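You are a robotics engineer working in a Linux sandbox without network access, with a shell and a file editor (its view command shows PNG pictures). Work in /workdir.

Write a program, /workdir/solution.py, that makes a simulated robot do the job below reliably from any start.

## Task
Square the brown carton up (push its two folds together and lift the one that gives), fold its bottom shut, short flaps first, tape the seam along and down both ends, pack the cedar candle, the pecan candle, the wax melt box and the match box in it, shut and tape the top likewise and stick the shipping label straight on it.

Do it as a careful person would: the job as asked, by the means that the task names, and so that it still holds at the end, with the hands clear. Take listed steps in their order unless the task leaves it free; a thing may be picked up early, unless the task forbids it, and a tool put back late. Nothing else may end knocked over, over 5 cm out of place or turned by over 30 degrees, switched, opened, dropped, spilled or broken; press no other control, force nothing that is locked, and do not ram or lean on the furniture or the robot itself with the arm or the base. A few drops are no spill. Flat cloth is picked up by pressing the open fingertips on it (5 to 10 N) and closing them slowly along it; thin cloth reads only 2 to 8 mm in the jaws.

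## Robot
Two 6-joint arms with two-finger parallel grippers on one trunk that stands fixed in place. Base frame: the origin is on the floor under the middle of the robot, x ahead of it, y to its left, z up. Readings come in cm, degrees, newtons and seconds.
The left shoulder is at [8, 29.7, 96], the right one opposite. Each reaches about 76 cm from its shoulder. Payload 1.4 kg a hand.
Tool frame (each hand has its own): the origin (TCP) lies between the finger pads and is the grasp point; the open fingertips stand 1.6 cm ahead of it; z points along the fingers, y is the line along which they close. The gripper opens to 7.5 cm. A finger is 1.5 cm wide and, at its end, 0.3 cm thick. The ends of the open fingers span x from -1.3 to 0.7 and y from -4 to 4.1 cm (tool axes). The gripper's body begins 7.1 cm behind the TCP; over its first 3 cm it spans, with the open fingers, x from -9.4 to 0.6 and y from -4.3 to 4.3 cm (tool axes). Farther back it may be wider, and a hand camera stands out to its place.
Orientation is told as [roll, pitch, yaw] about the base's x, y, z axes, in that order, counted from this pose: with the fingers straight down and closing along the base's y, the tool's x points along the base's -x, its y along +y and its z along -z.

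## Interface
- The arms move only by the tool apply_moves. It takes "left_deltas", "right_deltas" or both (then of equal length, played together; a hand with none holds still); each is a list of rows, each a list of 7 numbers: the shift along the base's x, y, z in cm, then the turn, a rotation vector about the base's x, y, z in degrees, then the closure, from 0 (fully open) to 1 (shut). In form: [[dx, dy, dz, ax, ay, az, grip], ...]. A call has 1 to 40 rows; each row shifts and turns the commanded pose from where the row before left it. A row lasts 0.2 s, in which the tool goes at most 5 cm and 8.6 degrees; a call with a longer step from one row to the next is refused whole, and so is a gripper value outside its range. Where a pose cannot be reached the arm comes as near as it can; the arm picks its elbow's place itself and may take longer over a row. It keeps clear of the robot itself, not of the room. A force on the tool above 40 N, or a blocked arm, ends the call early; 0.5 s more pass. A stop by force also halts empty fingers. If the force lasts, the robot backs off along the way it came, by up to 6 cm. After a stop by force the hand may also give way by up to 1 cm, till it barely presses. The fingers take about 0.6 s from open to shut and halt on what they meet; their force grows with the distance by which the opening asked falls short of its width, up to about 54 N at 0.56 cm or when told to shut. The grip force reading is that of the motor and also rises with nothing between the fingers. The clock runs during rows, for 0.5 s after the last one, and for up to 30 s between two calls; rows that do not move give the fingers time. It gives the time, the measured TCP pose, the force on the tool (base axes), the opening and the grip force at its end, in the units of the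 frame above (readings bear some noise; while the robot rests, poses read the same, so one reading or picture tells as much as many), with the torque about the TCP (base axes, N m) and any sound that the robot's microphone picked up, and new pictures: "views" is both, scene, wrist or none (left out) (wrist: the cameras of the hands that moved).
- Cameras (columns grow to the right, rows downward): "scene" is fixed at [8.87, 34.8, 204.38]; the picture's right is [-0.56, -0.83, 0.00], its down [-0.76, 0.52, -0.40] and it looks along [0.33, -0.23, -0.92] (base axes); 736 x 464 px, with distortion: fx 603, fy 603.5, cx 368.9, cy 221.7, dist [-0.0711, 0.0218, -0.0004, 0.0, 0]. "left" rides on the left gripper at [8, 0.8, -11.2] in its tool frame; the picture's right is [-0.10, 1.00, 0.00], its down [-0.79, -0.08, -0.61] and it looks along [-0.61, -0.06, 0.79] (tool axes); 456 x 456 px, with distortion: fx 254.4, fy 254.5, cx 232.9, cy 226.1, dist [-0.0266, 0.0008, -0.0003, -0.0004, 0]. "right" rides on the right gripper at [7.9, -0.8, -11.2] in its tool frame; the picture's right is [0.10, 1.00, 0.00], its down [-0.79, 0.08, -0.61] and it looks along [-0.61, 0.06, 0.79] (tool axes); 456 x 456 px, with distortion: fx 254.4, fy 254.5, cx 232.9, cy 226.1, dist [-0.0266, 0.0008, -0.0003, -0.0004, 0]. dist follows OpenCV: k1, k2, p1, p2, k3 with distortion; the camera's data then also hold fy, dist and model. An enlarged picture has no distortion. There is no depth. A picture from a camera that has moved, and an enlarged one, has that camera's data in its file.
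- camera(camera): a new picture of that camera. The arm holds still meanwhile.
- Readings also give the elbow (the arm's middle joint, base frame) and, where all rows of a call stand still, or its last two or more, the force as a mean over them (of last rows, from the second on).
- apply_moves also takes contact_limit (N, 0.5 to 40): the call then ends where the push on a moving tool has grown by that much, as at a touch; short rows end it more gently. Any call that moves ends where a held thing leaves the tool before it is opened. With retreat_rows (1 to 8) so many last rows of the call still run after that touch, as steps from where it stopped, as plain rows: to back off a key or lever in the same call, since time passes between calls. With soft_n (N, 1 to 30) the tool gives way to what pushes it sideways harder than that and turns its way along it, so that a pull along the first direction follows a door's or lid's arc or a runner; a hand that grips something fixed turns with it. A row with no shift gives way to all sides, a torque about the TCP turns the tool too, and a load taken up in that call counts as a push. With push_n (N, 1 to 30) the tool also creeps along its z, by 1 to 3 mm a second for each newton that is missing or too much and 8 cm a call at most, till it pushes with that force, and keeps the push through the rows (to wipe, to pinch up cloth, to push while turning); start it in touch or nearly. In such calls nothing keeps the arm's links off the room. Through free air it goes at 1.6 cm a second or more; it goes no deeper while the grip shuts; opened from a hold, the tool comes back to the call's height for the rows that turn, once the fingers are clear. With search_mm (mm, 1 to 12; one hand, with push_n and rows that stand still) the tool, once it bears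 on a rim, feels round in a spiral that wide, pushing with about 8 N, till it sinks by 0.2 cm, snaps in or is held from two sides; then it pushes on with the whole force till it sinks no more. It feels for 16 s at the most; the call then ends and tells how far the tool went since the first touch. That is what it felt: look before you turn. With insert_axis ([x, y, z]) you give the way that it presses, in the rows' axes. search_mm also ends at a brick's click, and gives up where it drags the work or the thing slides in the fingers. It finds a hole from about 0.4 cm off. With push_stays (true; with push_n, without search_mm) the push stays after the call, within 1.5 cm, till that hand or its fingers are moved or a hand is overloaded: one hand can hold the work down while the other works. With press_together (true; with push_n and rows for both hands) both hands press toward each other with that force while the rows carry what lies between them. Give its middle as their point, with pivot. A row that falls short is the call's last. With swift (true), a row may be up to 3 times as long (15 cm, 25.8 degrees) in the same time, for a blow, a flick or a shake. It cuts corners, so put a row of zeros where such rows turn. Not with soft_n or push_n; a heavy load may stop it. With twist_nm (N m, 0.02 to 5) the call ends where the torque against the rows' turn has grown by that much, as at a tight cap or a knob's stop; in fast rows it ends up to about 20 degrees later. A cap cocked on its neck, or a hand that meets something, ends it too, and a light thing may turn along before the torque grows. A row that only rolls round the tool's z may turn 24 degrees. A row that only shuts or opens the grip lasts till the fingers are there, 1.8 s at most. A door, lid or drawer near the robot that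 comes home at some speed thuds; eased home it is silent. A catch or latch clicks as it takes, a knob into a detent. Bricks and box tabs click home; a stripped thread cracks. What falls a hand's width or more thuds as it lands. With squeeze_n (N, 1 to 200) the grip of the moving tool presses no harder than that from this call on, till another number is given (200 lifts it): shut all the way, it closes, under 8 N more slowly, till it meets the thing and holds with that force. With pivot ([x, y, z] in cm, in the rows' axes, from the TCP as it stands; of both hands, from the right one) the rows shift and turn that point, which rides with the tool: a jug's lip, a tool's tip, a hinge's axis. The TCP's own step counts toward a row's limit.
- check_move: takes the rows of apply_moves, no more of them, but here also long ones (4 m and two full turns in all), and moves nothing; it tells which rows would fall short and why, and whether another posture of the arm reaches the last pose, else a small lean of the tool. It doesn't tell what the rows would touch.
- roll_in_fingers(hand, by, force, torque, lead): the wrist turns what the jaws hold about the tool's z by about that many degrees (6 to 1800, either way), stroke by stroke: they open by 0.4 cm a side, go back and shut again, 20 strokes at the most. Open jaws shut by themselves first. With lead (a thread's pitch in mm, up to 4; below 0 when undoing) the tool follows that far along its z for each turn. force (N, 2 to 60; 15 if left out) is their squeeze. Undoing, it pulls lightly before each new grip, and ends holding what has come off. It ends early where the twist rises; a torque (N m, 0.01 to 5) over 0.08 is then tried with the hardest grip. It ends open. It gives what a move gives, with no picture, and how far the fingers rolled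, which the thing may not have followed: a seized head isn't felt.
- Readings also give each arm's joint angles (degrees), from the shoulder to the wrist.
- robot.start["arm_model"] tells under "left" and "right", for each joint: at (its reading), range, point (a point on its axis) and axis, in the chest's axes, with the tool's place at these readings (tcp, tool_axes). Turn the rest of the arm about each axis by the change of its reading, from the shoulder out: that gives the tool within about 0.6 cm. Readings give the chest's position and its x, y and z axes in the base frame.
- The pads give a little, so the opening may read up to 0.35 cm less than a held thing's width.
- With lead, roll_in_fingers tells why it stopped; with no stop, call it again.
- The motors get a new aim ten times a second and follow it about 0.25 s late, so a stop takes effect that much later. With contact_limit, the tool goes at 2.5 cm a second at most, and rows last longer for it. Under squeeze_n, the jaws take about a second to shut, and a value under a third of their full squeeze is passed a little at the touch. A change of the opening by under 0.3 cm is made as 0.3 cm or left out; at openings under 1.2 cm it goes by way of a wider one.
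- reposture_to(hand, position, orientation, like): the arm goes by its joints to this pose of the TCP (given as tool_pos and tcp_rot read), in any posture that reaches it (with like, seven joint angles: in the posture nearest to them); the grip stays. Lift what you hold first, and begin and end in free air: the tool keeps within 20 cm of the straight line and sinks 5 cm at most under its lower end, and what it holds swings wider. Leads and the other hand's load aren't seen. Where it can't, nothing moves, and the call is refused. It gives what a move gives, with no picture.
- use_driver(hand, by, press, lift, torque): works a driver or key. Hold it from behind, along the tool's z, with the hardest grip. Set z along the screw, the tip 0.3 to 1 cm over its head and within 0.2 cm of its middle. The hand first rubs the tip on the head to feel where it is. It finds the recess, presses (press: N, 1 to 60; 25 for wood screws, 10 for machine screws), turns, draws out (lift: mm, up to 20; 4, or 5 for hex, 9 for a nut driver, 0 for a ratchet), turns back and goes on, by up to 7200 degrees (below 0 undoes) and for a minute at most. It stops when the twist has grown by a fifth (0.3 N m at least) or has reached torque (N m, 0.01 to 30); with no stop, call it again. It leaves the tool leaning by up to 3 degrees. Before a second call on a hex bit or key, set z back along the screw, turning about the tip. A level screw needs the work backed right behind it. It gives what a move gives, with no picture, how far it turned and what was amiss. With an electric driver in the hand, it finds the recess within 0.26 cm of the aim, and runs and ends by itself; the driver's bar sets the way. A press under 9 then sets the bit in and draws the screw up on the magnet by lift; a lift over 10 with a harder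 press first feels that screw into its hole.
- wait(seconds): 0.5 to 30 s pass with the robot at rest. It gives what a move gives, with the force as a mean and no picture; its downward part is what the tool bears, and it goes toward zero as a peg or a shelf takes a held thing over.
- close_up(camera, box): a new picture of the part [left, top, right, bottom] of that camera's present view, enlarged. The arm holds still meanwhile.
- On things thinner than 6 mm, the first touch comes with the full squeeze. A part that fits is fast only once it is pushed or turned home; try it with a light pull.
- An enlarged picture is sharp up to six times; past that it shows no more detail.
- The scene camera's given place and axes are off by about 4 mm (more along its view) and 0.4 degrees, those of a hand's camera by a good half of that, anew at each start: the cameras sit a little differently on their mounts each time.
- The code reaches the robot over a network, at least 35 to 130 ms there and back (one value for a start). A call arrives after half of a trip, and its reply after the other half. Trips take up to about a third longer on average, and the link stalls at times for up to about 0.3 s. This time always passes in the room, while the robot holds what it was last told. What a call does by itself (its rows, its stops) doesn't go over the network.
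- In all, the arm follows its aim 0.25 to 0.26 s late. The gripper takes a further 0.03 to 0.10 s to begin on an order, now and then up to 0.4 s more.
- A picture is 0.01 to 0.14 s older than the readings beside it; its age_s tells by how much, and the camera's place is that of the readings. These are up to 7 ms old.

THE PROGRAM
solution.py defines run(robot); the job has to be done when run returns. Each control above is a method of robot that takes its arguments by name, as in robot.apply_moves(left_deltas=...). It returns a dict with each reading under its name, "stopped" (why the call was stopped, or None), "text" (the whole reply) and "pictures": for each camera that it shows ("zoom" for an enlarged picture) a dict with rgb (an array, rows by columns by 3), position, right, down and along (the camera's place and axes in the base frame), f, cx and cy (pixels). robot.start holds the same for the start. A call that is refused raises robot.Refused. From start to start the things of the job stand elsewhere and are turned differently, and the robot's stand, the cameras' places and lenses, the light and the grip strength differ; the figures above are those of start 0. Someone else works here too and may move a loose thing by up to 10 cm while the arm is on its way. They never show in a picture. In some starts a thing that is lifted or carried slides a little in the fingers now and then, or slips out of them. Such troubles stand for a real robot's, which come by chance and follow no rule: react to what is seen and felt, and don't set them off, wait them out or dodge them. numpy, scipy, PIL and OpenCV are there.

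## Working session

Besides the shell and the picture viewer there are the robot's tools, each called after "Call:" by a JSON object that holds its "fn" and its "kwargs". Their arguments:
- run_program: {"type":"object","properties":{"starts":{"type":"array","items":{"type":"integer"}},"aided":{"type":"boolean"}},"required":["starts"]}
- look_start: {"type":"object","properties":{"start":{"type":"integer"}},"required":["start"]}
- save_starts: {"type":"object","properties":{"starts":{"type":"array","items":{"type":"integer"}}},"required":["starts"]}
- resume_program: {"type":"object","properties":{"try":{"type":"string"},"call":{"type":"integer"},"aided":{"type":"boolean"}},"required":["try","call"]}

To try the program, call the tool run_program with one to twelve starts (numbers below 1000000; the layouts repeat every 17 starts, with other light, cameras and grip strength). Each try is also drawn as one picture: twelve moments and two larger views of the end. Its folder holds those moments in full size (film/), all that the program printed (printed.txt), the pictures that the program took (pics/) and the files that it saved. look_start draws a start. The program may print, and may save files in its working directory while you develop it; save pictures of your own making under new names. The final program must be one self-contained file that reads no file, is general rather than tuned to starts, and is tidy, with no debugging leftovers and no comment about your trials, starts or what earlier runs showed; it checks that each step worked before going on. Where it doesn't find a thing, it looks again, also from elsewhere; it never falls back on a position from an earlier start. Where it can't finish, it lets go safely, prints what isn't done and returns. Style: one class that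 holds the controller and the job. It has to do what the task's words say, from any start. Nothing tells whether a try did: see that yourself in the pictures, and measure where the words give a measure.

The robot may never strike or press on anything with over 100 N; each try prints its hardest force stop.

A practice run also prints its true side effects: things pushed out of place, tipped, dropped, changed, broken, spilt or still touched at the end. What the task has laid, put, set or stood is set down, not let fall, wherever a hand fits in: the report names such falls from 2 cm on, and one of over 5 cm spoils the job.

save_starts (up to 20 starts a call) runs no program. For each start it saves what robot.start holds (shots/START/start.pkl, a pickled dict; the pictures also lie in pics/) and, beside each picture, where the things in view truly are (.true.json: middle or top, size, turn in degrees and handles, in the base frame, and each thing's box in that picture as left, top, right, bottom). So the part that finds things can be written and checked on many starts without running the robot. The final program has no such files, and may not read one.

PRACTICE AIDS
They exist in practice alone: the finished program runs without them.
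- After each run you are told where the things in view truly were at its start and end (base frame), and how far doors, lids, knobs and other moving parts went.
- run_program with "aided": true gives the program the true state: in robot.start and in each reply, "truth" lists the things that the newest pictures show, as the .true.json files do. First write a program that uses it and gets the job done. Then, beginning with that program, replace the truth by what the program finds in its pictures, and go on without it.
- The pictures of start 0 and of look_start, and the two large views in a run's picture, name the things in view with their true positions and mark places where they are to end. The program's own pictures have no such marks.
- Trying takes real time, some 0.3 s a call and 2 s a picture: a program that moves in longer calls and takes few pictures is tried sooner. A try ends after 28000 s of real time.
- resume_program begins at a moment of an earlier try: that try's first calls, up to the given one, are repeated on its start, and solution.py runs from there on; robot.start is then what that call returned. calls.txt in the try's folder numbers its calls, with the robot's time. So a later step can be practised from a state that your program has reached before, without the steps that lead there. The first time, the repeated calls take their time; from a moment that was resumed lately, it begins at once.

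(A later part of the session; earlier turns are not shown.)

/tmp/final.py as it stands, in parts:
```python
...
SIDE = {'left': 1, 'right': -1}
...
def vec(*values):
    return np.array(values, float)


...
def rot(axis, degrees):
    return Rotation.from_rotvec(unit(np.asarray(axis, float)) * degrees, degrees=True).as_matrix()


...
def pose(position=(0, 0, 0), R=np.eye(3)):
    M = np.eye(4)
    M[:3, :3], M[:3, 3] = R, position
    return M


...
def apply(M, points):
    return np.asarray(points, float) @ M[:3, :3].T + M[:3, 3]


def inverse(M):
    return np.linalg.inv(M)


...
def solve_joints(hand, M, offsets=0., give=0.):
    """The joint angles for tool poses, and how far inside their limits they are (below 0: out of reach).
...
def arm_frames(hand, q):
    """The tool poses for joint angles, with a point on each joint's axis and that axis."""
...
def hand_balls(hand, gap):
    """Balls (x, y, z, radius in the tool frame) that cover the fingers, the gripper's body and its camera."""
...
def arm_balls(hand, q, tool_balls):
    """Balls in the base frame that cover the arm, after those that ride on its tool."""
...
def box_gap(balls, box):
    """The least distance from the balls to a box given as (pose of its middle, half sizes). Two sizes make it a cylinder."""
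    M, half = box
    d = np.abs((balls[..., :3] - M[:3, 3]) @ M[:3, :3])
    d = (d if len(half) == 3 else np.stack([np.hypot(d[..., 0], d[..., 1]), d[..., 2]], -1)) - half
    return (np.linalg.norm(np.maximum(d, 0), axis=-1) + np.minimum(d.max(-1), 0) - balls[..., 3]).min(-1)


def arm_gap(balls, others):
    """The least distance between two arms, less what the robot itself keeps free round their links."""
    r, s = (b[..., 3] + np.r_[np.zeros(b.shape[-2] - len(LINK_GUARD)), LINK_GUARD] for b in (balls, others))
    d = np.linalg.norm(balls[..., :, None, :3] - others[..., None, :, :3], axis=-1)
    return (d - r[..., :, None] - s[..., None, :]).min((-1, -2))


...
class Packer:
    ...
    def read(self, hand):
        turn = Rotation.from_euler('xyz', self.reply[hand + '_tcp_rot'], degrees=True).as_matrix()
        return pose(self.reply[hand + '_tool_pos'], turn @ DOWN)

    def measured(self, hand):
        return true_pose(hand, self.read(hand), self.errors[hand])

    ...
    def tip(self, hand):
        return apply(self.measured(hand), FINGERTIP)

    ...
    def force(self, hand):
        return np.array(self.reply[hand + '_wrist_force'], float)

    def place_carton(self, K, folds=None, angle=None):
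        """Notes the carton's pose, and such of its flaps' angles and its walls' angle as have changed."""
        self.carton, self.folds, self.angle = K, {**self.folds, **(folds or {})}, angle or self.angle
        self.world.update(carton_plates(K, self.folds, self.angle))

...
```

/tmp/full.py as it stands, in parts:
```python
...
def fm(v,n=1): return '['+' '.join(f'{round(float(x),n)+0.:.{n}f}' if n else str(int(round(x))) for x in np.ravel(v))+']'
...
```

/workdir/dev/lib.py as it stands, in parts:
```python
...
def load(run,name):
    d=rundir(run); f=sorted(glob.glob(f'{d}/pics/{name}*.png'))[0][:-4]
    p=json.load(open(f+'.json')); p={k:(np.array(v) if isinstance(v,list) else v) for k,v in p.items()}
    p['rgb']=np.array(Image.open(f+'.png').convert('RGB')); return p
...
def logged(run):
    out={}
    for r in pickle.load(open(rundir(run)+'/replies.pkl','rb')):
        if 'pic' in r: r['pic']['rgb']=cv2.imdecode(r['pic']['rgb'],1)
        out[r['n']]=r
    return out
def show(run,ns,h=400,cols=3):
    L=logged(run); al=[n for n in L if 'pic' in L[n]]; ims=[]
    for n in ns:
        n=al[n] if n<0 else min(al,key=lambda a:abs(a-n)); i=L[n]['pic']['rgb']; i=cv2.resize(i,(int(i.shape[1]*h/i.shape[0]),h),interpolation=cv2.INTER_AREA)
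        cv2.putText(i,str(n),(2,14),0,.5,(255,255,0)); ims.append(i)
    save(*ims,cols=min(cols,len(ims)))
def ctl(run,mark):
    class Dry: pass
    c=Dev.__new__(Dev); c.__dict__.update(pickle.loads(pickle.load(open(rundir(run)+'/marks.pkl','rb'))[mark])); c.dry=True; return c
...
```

```bash
cd /workdir && cat > dev/lean.py <<'E'
exec(open('/workdir/dev/lib.py').read())
def look(run,ns):
    L=logged(run); c=ctl(run,'s6')
    for n in ns:
        r=L[n]; k=max(m for m in L if m<=n and 'st' in L[m]); st=L[k]['st']
        c.place_carton(st['K'],st['folds'])
        c.reply=r; M=c.measured('left'); q=solve_joints('left',M)[0]
        b=arm_balls('left',q,hand_balls('left',r['left_finger_gap']))[-11:]
        g=sorted((round(float(box_gap(b[j:j+1],box)),1),name,j) for name,box in c.world.items() for j in range(11) if 'shoulder' not in name)
        print(run,n,fm(c.tip('left')),fm(r['left_joint angles'],0),g[:3],'pitch',fm(b[2,:3]),'in K',fm(apply(inverse(c.carton),b[g[0][2],:3])),[ (k_[9:],r[k_]) for k_ in r if 'leant' in k_])
    print('board',fm(c.world['board'][0][:3,3]),c.world['board'][1])
look('086.180',[343,344,345,452,507,508,509])
look('086.175',[322,323,324,325,340,341])
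look('086.172',[327,328,329])
look('085.145',[587,588,589])
E
python3 dev/lean.py
```

```text
086.180 343 [47.0 -4.7 78.5] [50 60 0 59 49 101 -80] [(1.2, 'carton front 1', 0), (1.4, 'carton right 1', 0), (4.1, 'carton right 1', 1)] pitch [39.0 -8.0 102.6] in K [-6.2 -3.0 14.8] []
086.180 344 [47.2 -4.4 78.7] [50 59 0 59 49 103 -79] [(1.2, 'carton right 1', 0), (1.3, 'carton front 1', 0), (3.9, 'carton right 1', 1)] pitch [38.9 -8.1 102.5] in K [-6.4 -2.9 14.7] [('forearm leant on something, up to 6 N', '')]
086.180 345 [45.9 -3.5 77.7] [51 58 0 65 47 104 -79] [(0.3, 'carton right 1', 0), (2.0, 'carton front 1', 0), (2.8, 'carton right 1', 1)] pitch [37.8 -7.7 101.5] in K [-6.8 -1.6 13.5] []
086.180 452 [42.4 -7.4 78.1] [37 55 0 69 45 74 87] [(1.0, 'carton left 1', 0), (1.7, 'carton front 1', 0), (3.1, 'carton left 1', 1)] pitch [45.3 1.3 101.9] in K [6.2 -2.1 13.9] [('forearm leant on something, up to 4 N', '')]
086.180 507 [47.6 -2.7 85.1] [48 59 0 44 69 99 -83] [(5.7, 'carton front 1', 0), (7.5, 'carton right 1', 0), (8.2, 'robot', 10)] pitch [41.2 -7.2 109.6] in K [-4.2 -4.0 21.3] []
086.180 508 [46.4 -2.4 79.9] [49 62 0 52 62 102 -82] [(1.0, 'carton front 1', 0), (2.1, 'carton right 1', 0), (5.0, 'carton right 1', 1)] pitch [40.2 -8.3 104.0] in K [-5.8 -3.6 15.4] [('forearm leant on something, up to 12 N', '')]
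086.180 509 [46.0 -3.1 79.5] [50 61 0 53 60 101 -80] [(1.0, 'carton front 1', 0), (1.7, 'carton right 1', 0), (4.6, 'carton right 1', 1)] pitch [39.7 -8.4 103.7] in K [-6.2 -3.4 15.2] []
board [78.2 5.9 89.1] [ 0.3  21.75 16.  ]
086.175 322 [47.6 -5.0 78.7] [50 65 0 50 57 104 -77] [(1.1, 'carton right 1', 0), (1.2, 'carton front 1', 0), (3.8, 'carton right 1', 1)] pitch [39.1 -8.4 102.5] in K [-6.4 -3.0 14.8] []
086.175 323 [47.5 -5.0 78.3] [50 62 0 56 51 104 -77] [(1.1, 'carton right 1', 0), (1.6, 'carton front 1', 0), (3.6, 'carton right 1', 1)] pitch [38.5 -7.8 102.1] in K [-6.4 -2.3 14.5] [('forearm leant on something, up to 5 N', '')]
086.175 324 [46.3 -3.8 77.5] [51 60 0 62 49 106 -77] [(0.2, 'carton right 1', 0), (2.4, 'carton back 1', 1), (2.5, 'carton front 1', 0)] pitch [37.5 -7.4 101.2] in K [-6.8 -1.1 13.4] [('forearm leant on something, up to 5 N', '')]
086.175 325 [46.3 -3.8 77.5] [51 60 0 62 49 106 -77] [(0.1, 'carton right 1', 0), (2.3, 'carton back 1', 1), (2.5, 'carton right 1', 1)] pitch [37.4 -7.5 101.0] in K [-6.9 -1.1 13.3] []
086.175 340 [50.3 -6.9 78.0] [50 61 0 63 34 108 -75] [(0.3, 'carton right 1', 0), (1.1, 'carton front 1', 0), (2.3, 'carton back 1', 2)] pitch [37.7 -7.0 100.0] in K [-6.9 -2.7 13.9] [('forearm leant on something, up to 7 N', '')]
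086.175 341 [49.5 -5.9 77.0] [50 59 0 68 32 108 -76] [(0.2, 'carton right 1', 0), (1.3, 'carton back 1', 2), (1.7, 'carton back 1', 1)] pitch [37.2 -6.3 99.2] in K [-6.7 -1.7 13.0] [('forearm leant on something, up to 5 N', '')]
board [79.7 5.8 89.1] [ 0.3  24.75 16.  ]
086.172 327 [48.0 -5.0 84.3] [46 64 0 38 68 98 -81] [(5.5, 'carton front 1', 0), (6.5, 'carton right 1', 0), (8.7, 'robot', 10)] pitch [40.2 -7.8 108.6] in K [-5.3 -3.5 20.9] []
086.172 328 [47.0 -5.0 78.2] [48 64 0 51 56 100 -80] [(1.0, 'carton right 1', 0), (1.2, 'carton front 1', 0), (3.8, 'carton right 1', 1)] pitch [39.1 -8.2 102.4] in K [-6.5 -2.8 14.6] [('forearm leant on something, up to 5 N', '')]
086.172 329 [46.4 -4.2 79.2] [48 64 0 49 61 101 -80] [(0.9, 'carton right 1', 0), (1.7, 'carton front 1', 0), (4.0, 'carton right 1', 1)] pitch [38.9 -8.7 103.2] in K [-7.0 -2.6 15.1] []
board [79.7 -0.3 89.1] [ 0.3 25.5 16. ]
085.145 587 [50.2 5.3 83.6] [12 49 0 82 24 29 -30] [(5.9, 'board', 0), (10.7, 'board', 1), (12.3, 'robot', 10)] pitch [49.1 20.6 101.9] in K [29.0 3.9 16.1] []
085.145 588 [53.7 7.2 84.4] [9 58 0 65 39 25 -38] [(2.4, 'board', 0), (7.3, 'board', 1), (10.5, 'robot', 10)] pitch [53.5 22.7 102.3] in K [33.6 2.6 15.7] [('forearm leant on something, up to 7 N', '')]Traceback (most recent call last):
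  File "/workdir/dev/lean.py", line 15, in <module>
    look('085.145',[587,588,589])
    ~~~~^^^^^^^^^^^^^^^^^^^^^^^^^
  File "/workdir/dev/lean.py", line 7, in look
    c.reply=r; M=c.measured('left'); q=solve_joints('left',M)[0]
                 ~~~~~~~~~~^^^^^^^^
  File "<string>", line 937, in measured
  File "<string>", line 933, in read
KeyError: 'left_tcp_rot'
```

```bash
cd /workdir && sed -n 98,106p runs/085_start145/log.txt | cut -c1-260; cat > dev/lean2.py <<'E'
exec(open('/workdir/dev/lib.py').read())
run='085.145'
L=logged(run); c=ctl(run,'s6')
for n in range(583,592):
    r=L[n]
    if 'left_tcp_rot' not in r: print(n,r['call']); continue
    c.reply=r
    o=[]
    B={}
    for h in SIDE:
        M=c.measured(h); q=solve_joints(h,M)[0]; B[h]=arm_balls(h,q,hand_balls(h,r[h+'_finger_gap']))
    print(n,fm(c.tip('left')),fm(c.tip('right')),'wrist',fm(B['left'][-11]),'armgap',round(float(arm_gap(B['left'],B['right'])),1),fm(c.force('left'),0),[k for k in r if 'leant' in k])
print({k:(fm(v[0][:3,3]),fm(v[1])) for k,v in c.world.items() if 'carton' not in k})
print([ (t['name'],t['centre'],t.get('size')) for r in L.values() for t in r.get('truth',[]) if 'leaflet' in t['name']][:1])
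show(run,[582,589,593],h=420)
E
python3 dev/lean2.py
```

```text
@e1=562 t1183 Could not tape the top: the carton has moved out of the gun's reach.
<grip: [-1 0 0] 8.9> #574 saw q0.93/1  err[0.1 0.0 0.1]0,-1 | bt52 ft47 rt87 K[40.7 -5.5 81.2] x49
<work on the carton: [41.0 -1.0 81.3]36 -0.5> <hold: [0.0 0.0 2.0]0 1.9> <pinch: [32 60 60 40 0 0] > #579 saw q0.91/1  err[0.0 0.0 0.1]0,-0 | lb90 lt87
<skew: [] 0.5>   #588 NOTE the left forearm leant on something, up to 7 N 
#589 saw q0.92/1  err[0.0 0.0 0.1]0,0 | K[41.4 -1.1 81.2] x38
<gun: [28.0 54.1 78.9]-27 9.1> <hold: [4] 3.9> #601 saw q0.78/1  err[0.0 0.0 0.1]0,1 | 
<hold: [4] 4.0> #606 saw q0.92/1  err[0.0 -0.1 0.1]1,0 | bt90 fb90 ft90 lt90 rt90
<grip: [-2 0 -1] 7.9>   #610 NOTE heard rip
583 [48.8 3.5 83.6] [34.1 -12.6 83.2] wrist [51.9 17.3 98.6 3.7] armgap 21.1 [4 4 -1] []
584 [49.4 4.2 83.6] [33.8 -10.9 83.2] wrist [53.9 18.0 98.2 3.7] armgap 21.1 [2 4 -2] []
585 [49.9 4.9 83.6] [33.4 -9.1 83.2] wrist [55.5 18.7 97.8 3.7] armgap 21.0 [2 3 0] []
586 [50.1 5.3 83.6] [33.2 -8.1 83.2] wrist [56.8 18.9 97.4 3.7] armgap 21.0 [2 4 0] []
587 [50.2 5.3 83.6] [33.2 -8.0 83.1] wrist [56.8 18.9 97.4 3.7] armgap 21.0 [2 4 0] []
588 [53.7 7.2 84.4] [29.8 -9.9 83.1] wrist [60.9 21.5 97.0 3.7] armgap 28.8 [-4 -1 0] ['the left forearm leant on something, up to 7 N']
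589 close_up
590 [53.7 7.2 84.4] [30.7 -11.7 84.0] wrist [60.9 21.5 97.0 3.7] armgap 29.2 [-3 -1 0] []
591 [53.7 7.2 84.4] [27.3 -37.6 98.9] wrist [60.9 21.6 97.0 3.7] armgap 47.0 [-4 0 1] []
{'robot': ('[5.5 0.0 75.3]', '[13.5 42.5 15.0]'), 'mast': ('[-4.0 0.0 150.0]', '[7.0 7.0 62.0]'), 'left shoulder': ('[7.0 30.0 96.0]', '[5.0 5.0 4.5]'), 'right shoulder': ('[7.0 -30.0 96.0]', '[5.0 5.0 4.5]'), 'table': ('[70.5 0.0 56.0]', '[50.0 120.0 20.0]'), 'board': ('[63.2 12.7 89.1]', '[0.3 21.2 16.0]'), 'item wax melt box': ('[45.6 25.4 77.8]', '[3.5 2.4 1.4]'), 'item cedar candle': ('[45.5 34.4 78.3]', '[2.7 2.7 1.9]'), 'item pecan candle': ('[37.5 25.6 78.3]', '[2.7 2.7 1.9]'), 'feeder': ('[41.6 -31.8 79.7]', '[5.8 5.8 3.7]'), 'feeder label': ('[39.3 -30.7 83.5]', '[5.7 3.8 0.0]'), 'tray': ('[41.6 30.0 76.6]', '[9.5 8.5 0.6]'), 'gun head': ('[37.0 52.2 78.9]', '[9.3 6.3 2.9]'), 'gun handle': ('[22.9 57.7 78.9]', '[6.5 1.3 1.5]')}
[('leaflet', [63.2, 11.2, 89.3], [42.0, 19.3, 26.5])]
```

View /workdir/dev/o.png

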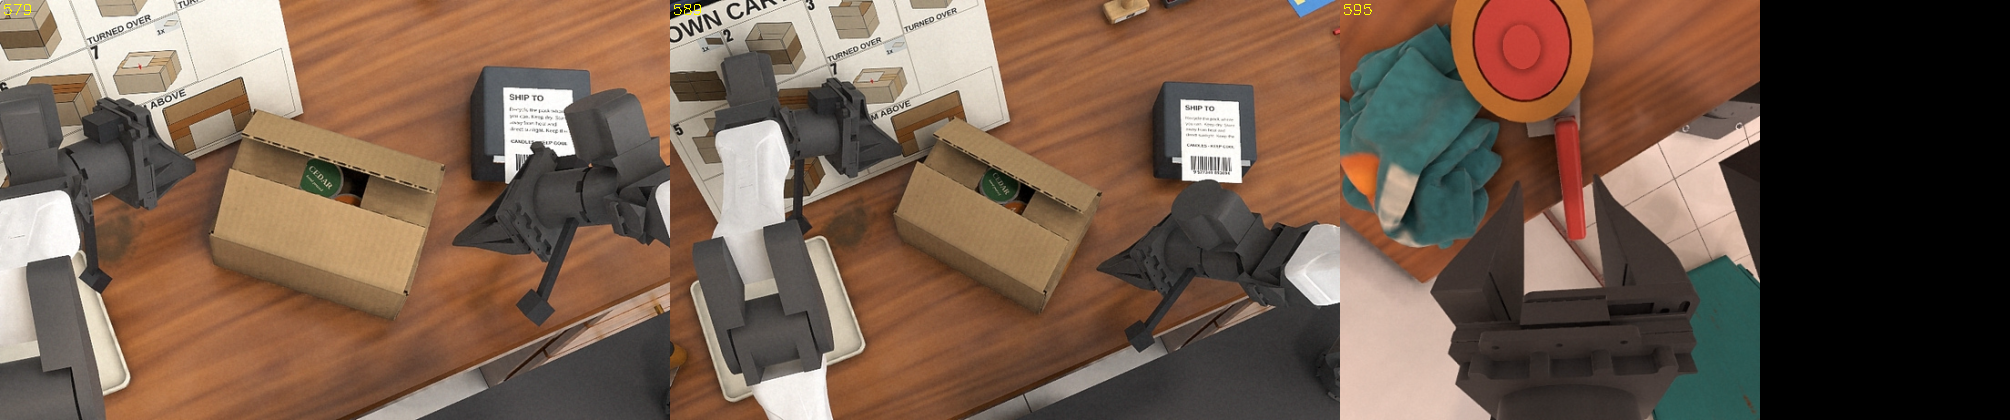

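```bash
cd /workdir && cat > dev/lean3.py <<'E'
exec(open('/workdir/dev/lib.py').read())
for d in sorted(glob.glob('/workdir/runs/08[56]_*')):
    L={r['n']:r for r in pickle.load(open(d+'/replies.pkl','rb'))}; c=ctl(d,'s3')
    tr=[t for r in L.values() for t in r.get('truth',[]) if 'leaflet' in t['name']]
    if not tr: continue
    t=tr[0]; box=(pose(t['centre'],rot(Z,t['yaw']+90)@rot(Y,35.5)),vec(.2,21,16.2))
    o=[]
    for n,r in L.items():
        if 'left_tcp_rot' not in r: continue
        c.reply=r
        for h in SIDE:
            M=c.measured(h); q=solve_joints(h,M)[0]; b=arm_balls(h,q,hand_balls(h,r[h+'_finger_gap']))
            k=arm_frames(h,q)[2][4]
            o.append((round(float(box_gap(b[-11:],box)),1),round(float(box_gap(b[-11:],c.world['board'])),1),round(float(box_gap(b[:-11],box)),1),h[0],n,round(float(k@box[0][:3,0]),2)))
    print(d[-12:],t['yaw'],sorted(o)[:2],'hand',min(o,key=lambda a:a[2])[2:5])
E
python3 dev/lean3.py
```

```text
085_start144 -91.0 [(4.8, 4.5, 4.6, 'l', 278, 0.65), (4.8, 4.5, 4.6, 'l', 279, 0.65)] hand (2.9, 'l', 706)
085_start145 -87.0 [(2.0, 2.4, 2.4, 'l', 588, 0.56), (2.0, 2.4, 2.4, 'l', 590, 0.56)] hand (1.2, 'l', 660)
085_start146 -90.0 [(10.8, 10.7, 2.5, 'l', 392, 0.71), (10.8, 10.7, 2.5, 'l', 393, 0.71)] hand (2.5, 'l', 392)
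085_start147 -89.0 [(5.2, 5.7, 3.7, 'l', 319, 0.68), (5.5, 5.7, 3.7, 'l', 314, 0.68)] hand (3.5, 'l', 506)
085_start148 -94.0 [(7.0, 6.4, 6.8, 'l', 542, 0.6), (7.0, 6.4, 6.8, 'l', 544, 0.6)] hand (4.9, 'l', 689)
085_start149 -91.0 [(4.6, 4.5, 4.5, 'l', 491, 0.57), (4.6, 4.5, 4.5, 'l', 493, 0.57)] hand (3.6, 'l', 639)
085_start150 -90.0 [(4.6, 2.7, 3.1, 'l', 541, 0.72), (4.7, 2.8, 3.1, 'l', 539, 0.7)] hand (3.1, 'l', 537)
085_start151 -91.0 [(10.0, 10.1, 7.7, 'r', 553, 0.48), (10.4, 9.0, 8.4, 'l', 317, 0.63)] hand (7.1, 'r', 47)
085_start152 -90.0 [(9.6, 10.2, 9.8, 'l', 523, 0.59), (9.6, 10.2, 9.8, 'l', 525, 0.59)] hand (4.7, 'l', 388)
085_start154 -90.0 [(3.7, 3.8, 4.2, 'l', 295, 0.53), (3.7, 3.9, 4.2, 'l', 296, 0.53)] hand (2.5, 'l', 643)
085_start155 -89.0 [(15.2, 13.8, 13.3, 'l', 726, 0.52), (15.2, 13.8, 13.3, 'l', 728, 0.52)] hand (6.4, 'l', 607)
085_start157 -89.0 [(7.7, 7.5, 8.1, 'l', 514, 0.61), (7.7, 7.5, 8.1, 'l', 516, 0.61)] hand (7.1, 'l', 395)
086_start170 -90.0 [(10.7, 10.9, 8.8, 'l', 310, 0.54), (11.1, 11.3, 9.2, 'l', 307, 0.53)] hand (5.2, 'l', 385)
086_start171 -90.0 [(3.6, 4.0, 3.6, 'l', 477, 0.58), (3.6, 4.0, 3.6, 'l', 479, 0.58)] hand (3.0, 'l', 631)
086_start172 -89.0 [(14.2, 13.4, 13.5, 'l', 547, 0.57), (14.2, 13.4, 13.5, 'l', 549, 0.57)] hand (6.1, 'l', 415)
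086_start173 -93.0 [(12.4, 11.5, 7.1, 'l', 380, 0.68), (12.5, 11.5, 6.6, 'l', 377, 0.68)] hand (6.6, 'l', 377)
086_start174 -89.0 [(7.9, 7.7, 8.1, 'l', 642, 0.59), (7.9, 7.7, 8.1, 'l', 644, 0.59)] hand (7.4, 'l', 521)
086_start175 -90.0 [(12.5, 13.1, 12.7, 'l', 486, 0.6), (12.5, 13.1, 12.7, 'l', 488, 0.6)] hand (4.0, 'l', 356)
086_start176 -86.0 [(1.9, 2.9, 0.9, 'l', 702, 0.32), (2.2, 3.2, 1.1, 'l', 701, 0.3)] hand (0.7, 'l', 646)
086_start177 -91.0 [(6.0, 6.5, 4.9, 'l', 313, 0.73), (6.4, 7.1, 5.4, 'l', 329, 0.64)] hand (3.4, 'l', 398)
086_start180 -90.0 [(11.0, 11.1, 5.3, 'l', 321, 0.56), (11.0, 11.2, 5.5, 'l', 482, 0.79)] hand (4.6, 'l', 481)
086_start182 -94.0 [(7.2, 6.5, 7.0, 'l', 521, 0.59), (7.2, 6.6, 7.0, 'l', 523, 0.59)] hand (5.3, 'l', 683)
086_start184 -90.0 [(5.9, 5.2, 6.8, 'l', 206, 0.7), (5.9, 5.2, 6.8, 'l', 210, 0.7)] hand (5.6, 'l', 68)
086_start186 -90.0 [(10.4, 10.6, 5.9, 'l', 373, 0.77), (10.6, 10.8, 5.0, 'l', 372, 0.77)] hand (5.0, 'l', 372)
```

```bash
cd /workdir && cat src/p4_turn.py
```

```text
    # ---- turning the carton

    def pinch_pose(self, hand, K, hold, lean, swing, standoff=0.):
        """The pose of a shut hand that meets a wall with one corner of its fingertips, on the x axis of the hold."""
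        side, axle = SIDE[hand], K @ hold
        R = rot(Z, heading(axle[:, 0]) - 90) @ rot(Y, -swing) @ rot(X, -side * lean) @ DOWN @ rot(Z, -side * PINCH_ROLL)
        return tip_pose(apply(axle, side * (pinch_span(hold) / 2 + standoff) * X), R) @ pose(-.5 * X)

    def pinch_path(self, hand, way, hold, style):
        """The hand's poses along the carton's way. Style: its lean off the wall, its swing at first and at last."""
        lean, first, last = style
        return [self.pinch_pose(hand, K, hold, lean, swing) for K, swing in zip(way, np.linspace(first, last, len(way)))]

    def pinch_style(self, hand, way, hold):
        """The most room that the hand has along the carton's way, and the style that gives it."""
        styles = np.array([(lean, first, first + more) for lean in (32, 40, 50) for first in range(-45, 76, 15) for more in (-30, 0, 30)])
        ends = lambda style: [self.pinch_pose(hand, K, hold, style[0], swing, 3.3) for K, swing in zip(way[[0, -1]], style[1:])]
        paths = [[first, *self.pinch_path(hand, way, hold, style), last] for style in styles for first, last in [ends(style)]]
        room = np.minimum(self.rooms(hand, paths, 0, ['carton'], give=5)[0], 2)
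        score = room - .022 * np.abs(styles[:, 1] - styles[:, 2]) - np.abs(styles - (40, 15, 15)) @ (.02, .002, .002)
        return room[score.argmax()], styles[score.argmax()]

    def way_to(self, goal, count=12):
        return carry_path(self.carton, goal, plate_corners(carton_plates(np.eye(4), self.folds)), count)

    def carry_plan(self, goal):
        """The room that the hands have to carry the carton to the goal, the hold for it, and each hand's style."""
        way, plans = self.way_to(goal, 5), []
        for hold in carton_holds(self.carton, goal):
            rooms, styles = zip(*(self.pinch_style(hand, way, hold) for hand in SIDE))
            plans.append((min(rooms), hold, dict(zip(SIDE, styles))))
            if min(rooms) > ENOUGH_ROOM:
                break
        return max(plans, key=lambda plan: plan[0])

    def carry(self, goal):
        """Takes the carton between two fingertips, on which it can turn, and sets it down at the goal."""
        off = lambda hand, K, end, standoff: self.pinch_pose(hand, K, hold, style[hand][0], style[hand][end], standoff)
        for _ in self.till_still():
            room, hold, style = self.carry_plan(goal)
            self.log_('hold', hold, room)
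            self.log_('pinch', list(style.values()), [])
            if room < -1.5:
                raise RuntimeError('no room to hold the carton')
            for hand in SIDE:
                self.travel(hand, off(hand, self.carton, 1, 3.3), gap=0)
        K, end = self.carton, 1
        way, axle = self.way_to(goal), (K @ hold)[:3, 0]
        lags = dict.fromkeys(SIDE, np.zeros(3))
        for standoff, share in (1.7, 1), (1, .7):
            self.follow({hand: [shifted(off(hand, K, 1, standoff), lags[hand])] for hand in SIDE}, step=.8)
            offs = {hand: apply(off(hand, K, 1, standoff), FINGERTIP) - self.tip(hand) for hand in SIDE}
            lags = {hand: lags[hand] + share * (offs[hand] - (share < 1) * axle * (offs[hand] @ axle)) for hand in SIDE}
        paths = {hand: [loaded(hand, shifted(M, lags[hand]), -SIDE[hand] * PINCH * (at @ hold)[:3, 0])
                        for at, M in zip(way, self.pinch_path(hand, way, hold, style[hand]))] for hand in SIDE}
        self.follow({hand: [shifted(off(hand, K, 1, -.2), lags[hand]), paths[hand][0]] for hand in SIDE}, step=.8, hold=2)
        self.log_('skew', [], 10 * (self.tip('left') - self.tip('right')) @ (K @ hold)[:3, 1])
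        self.note_('held', self.span())
        if (self.gripped(pinch_span(hold), 1.4) and self.follow({hand: path[1:4] for hand, path in paths.items()}, step=1, turn=3)
                and self.gripped(pinch_span(hold), 2)):
            for first in (4, 7, 10):
                self.follow({hand: path[first:first + 3] for hand, path in paths.items()}, step=1, turn=3)
                self.note_(first)
            self.follow({hand: [shifted(path[-1], -.4 * Z)] for hand, path in paths.items()}, step=.5, hold=2)
            self.note_('down')
            K, end = goal, 2
        self.follow({hand: [off(hand, K, end, 3.8)] for hand in SIDE}, step=.8)
        self.place_carton(K)

    def flap_grips(self, hand, goal, spread):
        """For several places on each upright flap: the room that the hand has to take the carton by it to the goal, the wall,
        the hand's poses and the arm's balls on the way."""
        K, angle = self.carton, self.angle
        stages = ((K, angle, 0, -2), (K, angle, 0, 3), (blend(K, goal, .5), (angle + 90) / 2, spread, 3),
                  (goal, 90, spread / 5, 3), (goal, 90, spread / 5, -2))
        leans, rolls = np.array(list(itertools.product(range(-50, 51, 10), (0, 180)))).T
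        for wall, along in itertools.product(LONG_WALLS if spread else WALLS, (-.3, 0, .3)):
            places = [at @ flap_frame(wall, round(K[2, 2]), -out, bent) @ pose((along * WALLS[wall], 0, FLAP - depth))
                      for at, bent, out, depth in stages]
            paths = np.array([places @ tip_pose(0, rot(Y, lean) @ DOWN @ rot(Z, roll)) for lean, roll in zip(leans, rolls)])
            room, balls = self.rooms(hand, paths, 5, ['carton'])
            room = np.minimum(room, self.rooms(hand, paths[:, :2], 5, ['carton ' + wall])[0]).clip(max=2) - .015 * np.abs(leans)
            yield room.max(), wall, paths[room.argmax()], balls[room.argmax()]

    def draw_square(self, goal, spread=0):
        """Takes the standing carton by two of its upright flaps, draws it square, and slides it to the goal.

        Spread: by how many degrees it bends the two long flaps outward meanwhile.
        """
        def room(pair):
            rooms, walls, paths, balls = zip(*pair)
            return min(*rooms, arm_gap(*balls).min() - 3) - 5 * (walls[0] == walls[1]) + .05 * (np.linalg.norm((paths[0] - paths[1])[1, :3, 3]) - 20)

        for _ in self.till_still(bent=3):
            pairs = itertools.product(*(self.flap_grips(hand, goal, spread) for hand in SIDE))
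            pair = self.best(list(pairs), room, 'draw the carton square')
            paths = {hand: path for hand, (_, _, path, _) in zip(SIDE, pair)}
            for hand in SIDE:
                self.travel(hand, paths[hand][0], gap=5)
        stages = lambda *numbers: {hand: path[list(numbers)] for hand, path in paths.items()}
        self.follow(stages(1), step=1)
        self.follow({}, dict.fromkeys(SIDE, 0), hold=6, squeeze_n=SQUEEZE)
        self.note_('gripped')
        self.follow(stages(2, 3), step=.8, turn=2, hold=2)
        self.note_('drawn')
        self.follow({}, dict.fromkeys(SIDE, 4), hold=3)
        self.follow(stages(4), step=1.2)
        self.place_carton(goal, angle=90)

    def see_tumbled(self, before):
        """Finds the carton where it is thought to be, or else near there or where it was before, turned and tumbled."""
        expected, angle, found = self.carton, self.angle, []
        if self.look_at_carton(doubt=4, bent=4) > GOOD_FIT:
            return
        self.place_carton(expected, angle=angle)
        self.clear_hands()
        ways_up = list(dict.fromkeys([quarters(expected), quarters(before), 0, 1, 2, 3]))
        for way_up, yaw, K in itertools.product(ways_up, (0, 60, -60), (expected, before)):
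            guess = turned(K, K[:3, 3], Z, yaw) @ spun(90 * (way_up - quarters(K)), 0)
            self.place_carton(standing(guess, self.folds, angle), angle=angle)
            found.append((self.look_at_carton(doubt=10, bent=8) - .05 * ways_up.index(way_up), self.carton, self.angle))
            if found[-1][0] > GOOD_FIT + .07:
                break
        match, K, seen = max(found, key=lambda sight: sight[0])
        self.place_carton(K if match > POOR_FIT else expected, angle=seen if match > POOR_FIT else angle)
        if match <= POOR_FIT:
            raise RuntimeError('the carton is lost from sight')

    def next_turn(self, goal):
        """Where to set the carton down after a quarter turn toward the goal; or first, where it lies too cramped for that."""
        K, steps = self.carton, [goal]
        near = lambda M: [standing(shifted(M, (x, y, 0)), self.folds) for x in (0, 2, -2, 4, -4) for y in (0, 3, -3)]
        yawed = lambda M, yaw: turned(M, M[:3, 3], Z, yaw - heading(M[:, 0]))
        toward = lambda yaw, most: heading(K[:, 0]) + np.clip(wrap(yaw - heading(K[:, 0])), -most, most)

        def roomiest(places):
            found = []
            for M in sorted(places, key=lambda M: -min(self.carton_room(M), 2))[:6]:
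                found.append((min(self.carton_room(M), self.carry_plan(M)[0]), M))
                if found[-1][0] > ENOUGH_ROOM:
                    break
            return max(found, key=lambda place: place[0])

        if (quarters(goal) - quarters(K)) % 2 == 0:
            steps = [M for turn in (90, -90) for M in near(blend(K @ spun(180, 0), goal, .5) @ spun(turn, 0))]
        elif not self.folds:
            steps = near(yawed(shifted(goal, 2 * X), toward(heading(goal[:, 0]), 20)))
        room, step = roomiest(steps)
        if room < ENOUGH_ROOM:
            more, aside = roomiest(near(yawed(pose(step[:3, 3], K[:3, :3]), toward(75, 35))))
            if more > room + .2 and apart(K, aside) > 3:
                return aside
        return step

    def stand_carton(self, goal, slack):
        """Brings the carton to within the slack of this pose: a quarter turn at a time, and by sliding it."""
        for moves in range(9):
            if quarters(self.carton) == 1 and not self.folds and abs(self.angle - 90) > 7:
                self.square_up()
            K, askew = self.carton, not self.folds and abs(self.angle - 90) > 4 + moves
            if quarters(K) != quarters(goal):
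                self.carry(self.next_turn(goal))
            elif askew or apart(K, goal) > max(slack, min(1 + moves, 3)):
                (self.carry if self.folds else self.draw_square)(blend(K, goal, 1 / steps_between(K, goal, 30, 50)))
            else:
                return
            self.see_tumbled(K)
        raise RuntimeError('the carton does not come to stand in its place')

    def carton_room(self, K, folds=None):
        """How much room the carton has at this pose, from the things round it and from the table's edge."""
        points = plate_points(carton_plates(K, self.folds if folds is None else folds))
        return min(self.clear_of(points), points[:, 0].min() - self.edge + (4 if quarters(K) == 2 else 6))
```

```bash
cd /workdir && sed -n 1,48p runs/086_start174/log.txt | cut -c1-230
```

```text
#4 saw q0.92/1  err[-0.4 0.3 -0.1]0,-0 | w2 K[47.9 4.0 76.7] x80
<calibration: [-1 -2 -1 -1 0 2 -1 0 -1 1 1 6 20 1 28 -1 0 -1 0 1 0 4 -3 -2 0 -6 4 1 5 18 -24 -12 -2 1 0 -1 -1 0 1 4 0 -4 -3] 0.2 0.7 0.7 1.1 2.0 0.8 1.3 0.5 1.0 0.4 0.8 1.3 0.3> 
@s1=31 t59 <label: [48.0 -24.2 83.5]4 11.4> <label: [47.8 -24.1 83.5]5 11.7> <gun: [44.5 52.7 78.9]0 10.2> 
@s2=40 t74 edge 29.5 board [64.0 3.6] 21 bench [47 4] gun[-0.1 0.3]-1 mat[-0.4 0.0]0 wax[-0.3 0.0]-1 ced[-0.4 0.0] pec[-0.5 0.0] shi[-0.8 0.1]-0 [41 64]
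<stances: [0 10 -27 30 10] 0.3> #45 saw q0.83/3  err[-0.5 -0.2 -0.1]0,-1 | K[47.9 4.1 76.6] x81
<raised: [5] 0.2 0.3> <met: [9 54] 35.7> <open the carton: [44.0 3.1 76.0]-5 1.9> <45: [15] 35.0 8.3> <45: [20] 35.0 8.4> #62 saw q0.56/1  err[-1.0 -3.6 -7.1]-0,-68 | w62 K[45.3 3.1 82.8]
#65 saw q0.61/1  err[-1.0 -3.6 -7.1]-0,-68 | x80
#66 saw q0.91/1  err[-0.5 -0.2 0.0]-0,0 | 
#67 saw q0.92/1  err[-0.5 -0.2 0.0]-0,0 | 
#68 saw q0.92/1  err[-0.5 -0.2 0.0]-0,1 | 
#73 saw q0.34/1  err[-1.0 -5.7 4.5]4,71 | w22 K[45.8 10.1 79.1] x79
#74 saw q0.31/1  err[-1.2 -6.7 4.4]4,78 | 
#76 saw q0.93/1  err[-0.5 0.0 -0.1]0,-0 | K[45.8 10.0 79.2] x80
#77 saw q0.93/1  err[-0.5 0.0 -0.1]-0,-0 | 
#78 saw q0.94/1  err[-0.5 0.0 -0.1]0,-0 | 
#79 saw q0.45/1  err[0.1 3.4 3.8]-0,43 | 
#84 saw q0.53/1  err[0.8 6.7 5.0]-0,76 | w18 K[45.6 10.0 78.6] x79
#85 saw q0.53/1  err[0.9 7.1 5.0]-1,75 | 
#88 saw q0.94/1  err[-0.5 0.1 0.5]-0,-0 | K[45.6 9.8 78.0] tilt[0.07 1.00 0.00]
#89 saw q0.94/1  err[-0.5 0.1 0.5]-0,0 | 
#90 saw q0.94/1  err[-0.5 0.1 0.5]-0,-0 | 
#91 saw q0.48/1  err[0.8 6.9 5.6]-0,76 | 
#96 saw q0.53/1  err[0.8 6.7 5.1]-0,77 | w17 K[45.5 10.0 78.5]
#97 saw q0.55/1  err[0.9 7.0 5.1]-0,75 | 
#100 saw q0.95/1  err[-0.5 0.1 0.3]-0,-0 | K[45.5 9.7 78.1] tilt[0.04 1.00 0.00]
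#101 saw q0.94/1  err[-0.5 0.1 0.3]-0,-0 | 
#102 saw q0.93/1  err[-0.5 0.1 0.4]-0,0 | 
#103 saw q0.49/1  err[0.9 6.9 5.5]-0,77 | 
#108 saw q0.53/1  err[0.9 6.6 5.2]-0,79 | w16 K[45.5 10.0 78.4]
#109 saw q0.53/1  err[0.9 6.6 5.2]-0,79 | 
#112 saw q0.94/1  err[-0.4 0.1 0.4]0,-1 | K[45.5 9.7 77.9] x78 tilt[0.06 1.00 0.00]
#113 saw q0.94/1  err[-0.4 0.1 0.4]-0,-0 | 
#114 saw q0.93/1  err[-0.5 0.1 0.5]-0,0 | 
#115 saw q0.48/1  err[1.0 6.9 5.7]-0,78 | 

attempt>square_up

@e1=115 t231 Could not square the carton up: the carton does not stay square.
#117 saw q0.94/1  err[-0.4 0.0 0.4]-0,-0 | 
#122 saw q0.86/3  err[-0.5 -0.1 -0.1]-0,-0 | K[45.5 9.9 78.4]
<reach the folds: [40.8 14.3 76.0]0 0.5> #128 saw q0.79/3  err[-0.6 0.0 -0.1]-0,1 | w15 K[41.8 7.7 78.3] x86
<stances: [-3 10 -27 10 10] 0.5> #136 saw q0.80/3  err[-0.6 -0.1 -0.1]-0,-0 | w16 K[41.8 7.8 78.4]
<raised: [0] 0.1 0.1> <met: [32 418] 35.3> <open the carton: [44.0 3.1 76.0]-6 1.9> <45: [15] 28.7 10.8> #150 saw q0.47/1  err[-0.5 -3.8 -11.1]-2,-72 | w58 K[42.1 8.7 85.7] x85 tilt[-0.05 0.97 -0.22]
#153 saw q0.97/1  err[-0.5 -0.1 -0.1]0,-1 | w35 K[42.4 5.7 80.5] x106
#154 saw q0.97/1  err[-0.5 -0.1 -0.1]0,-1 | 
#155 saw q0.97/1  err[-0.5 -0.1 -0.1]0,-0 | 
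#156 saw q0.97/1  err[-0.5 0.0 0.0]0,1 | 
<stances: [3 10 -27 10 4] 0.3> #162 saw q0.86/3  err[-0.5 0.0 0.0]-0,-0 | 
```

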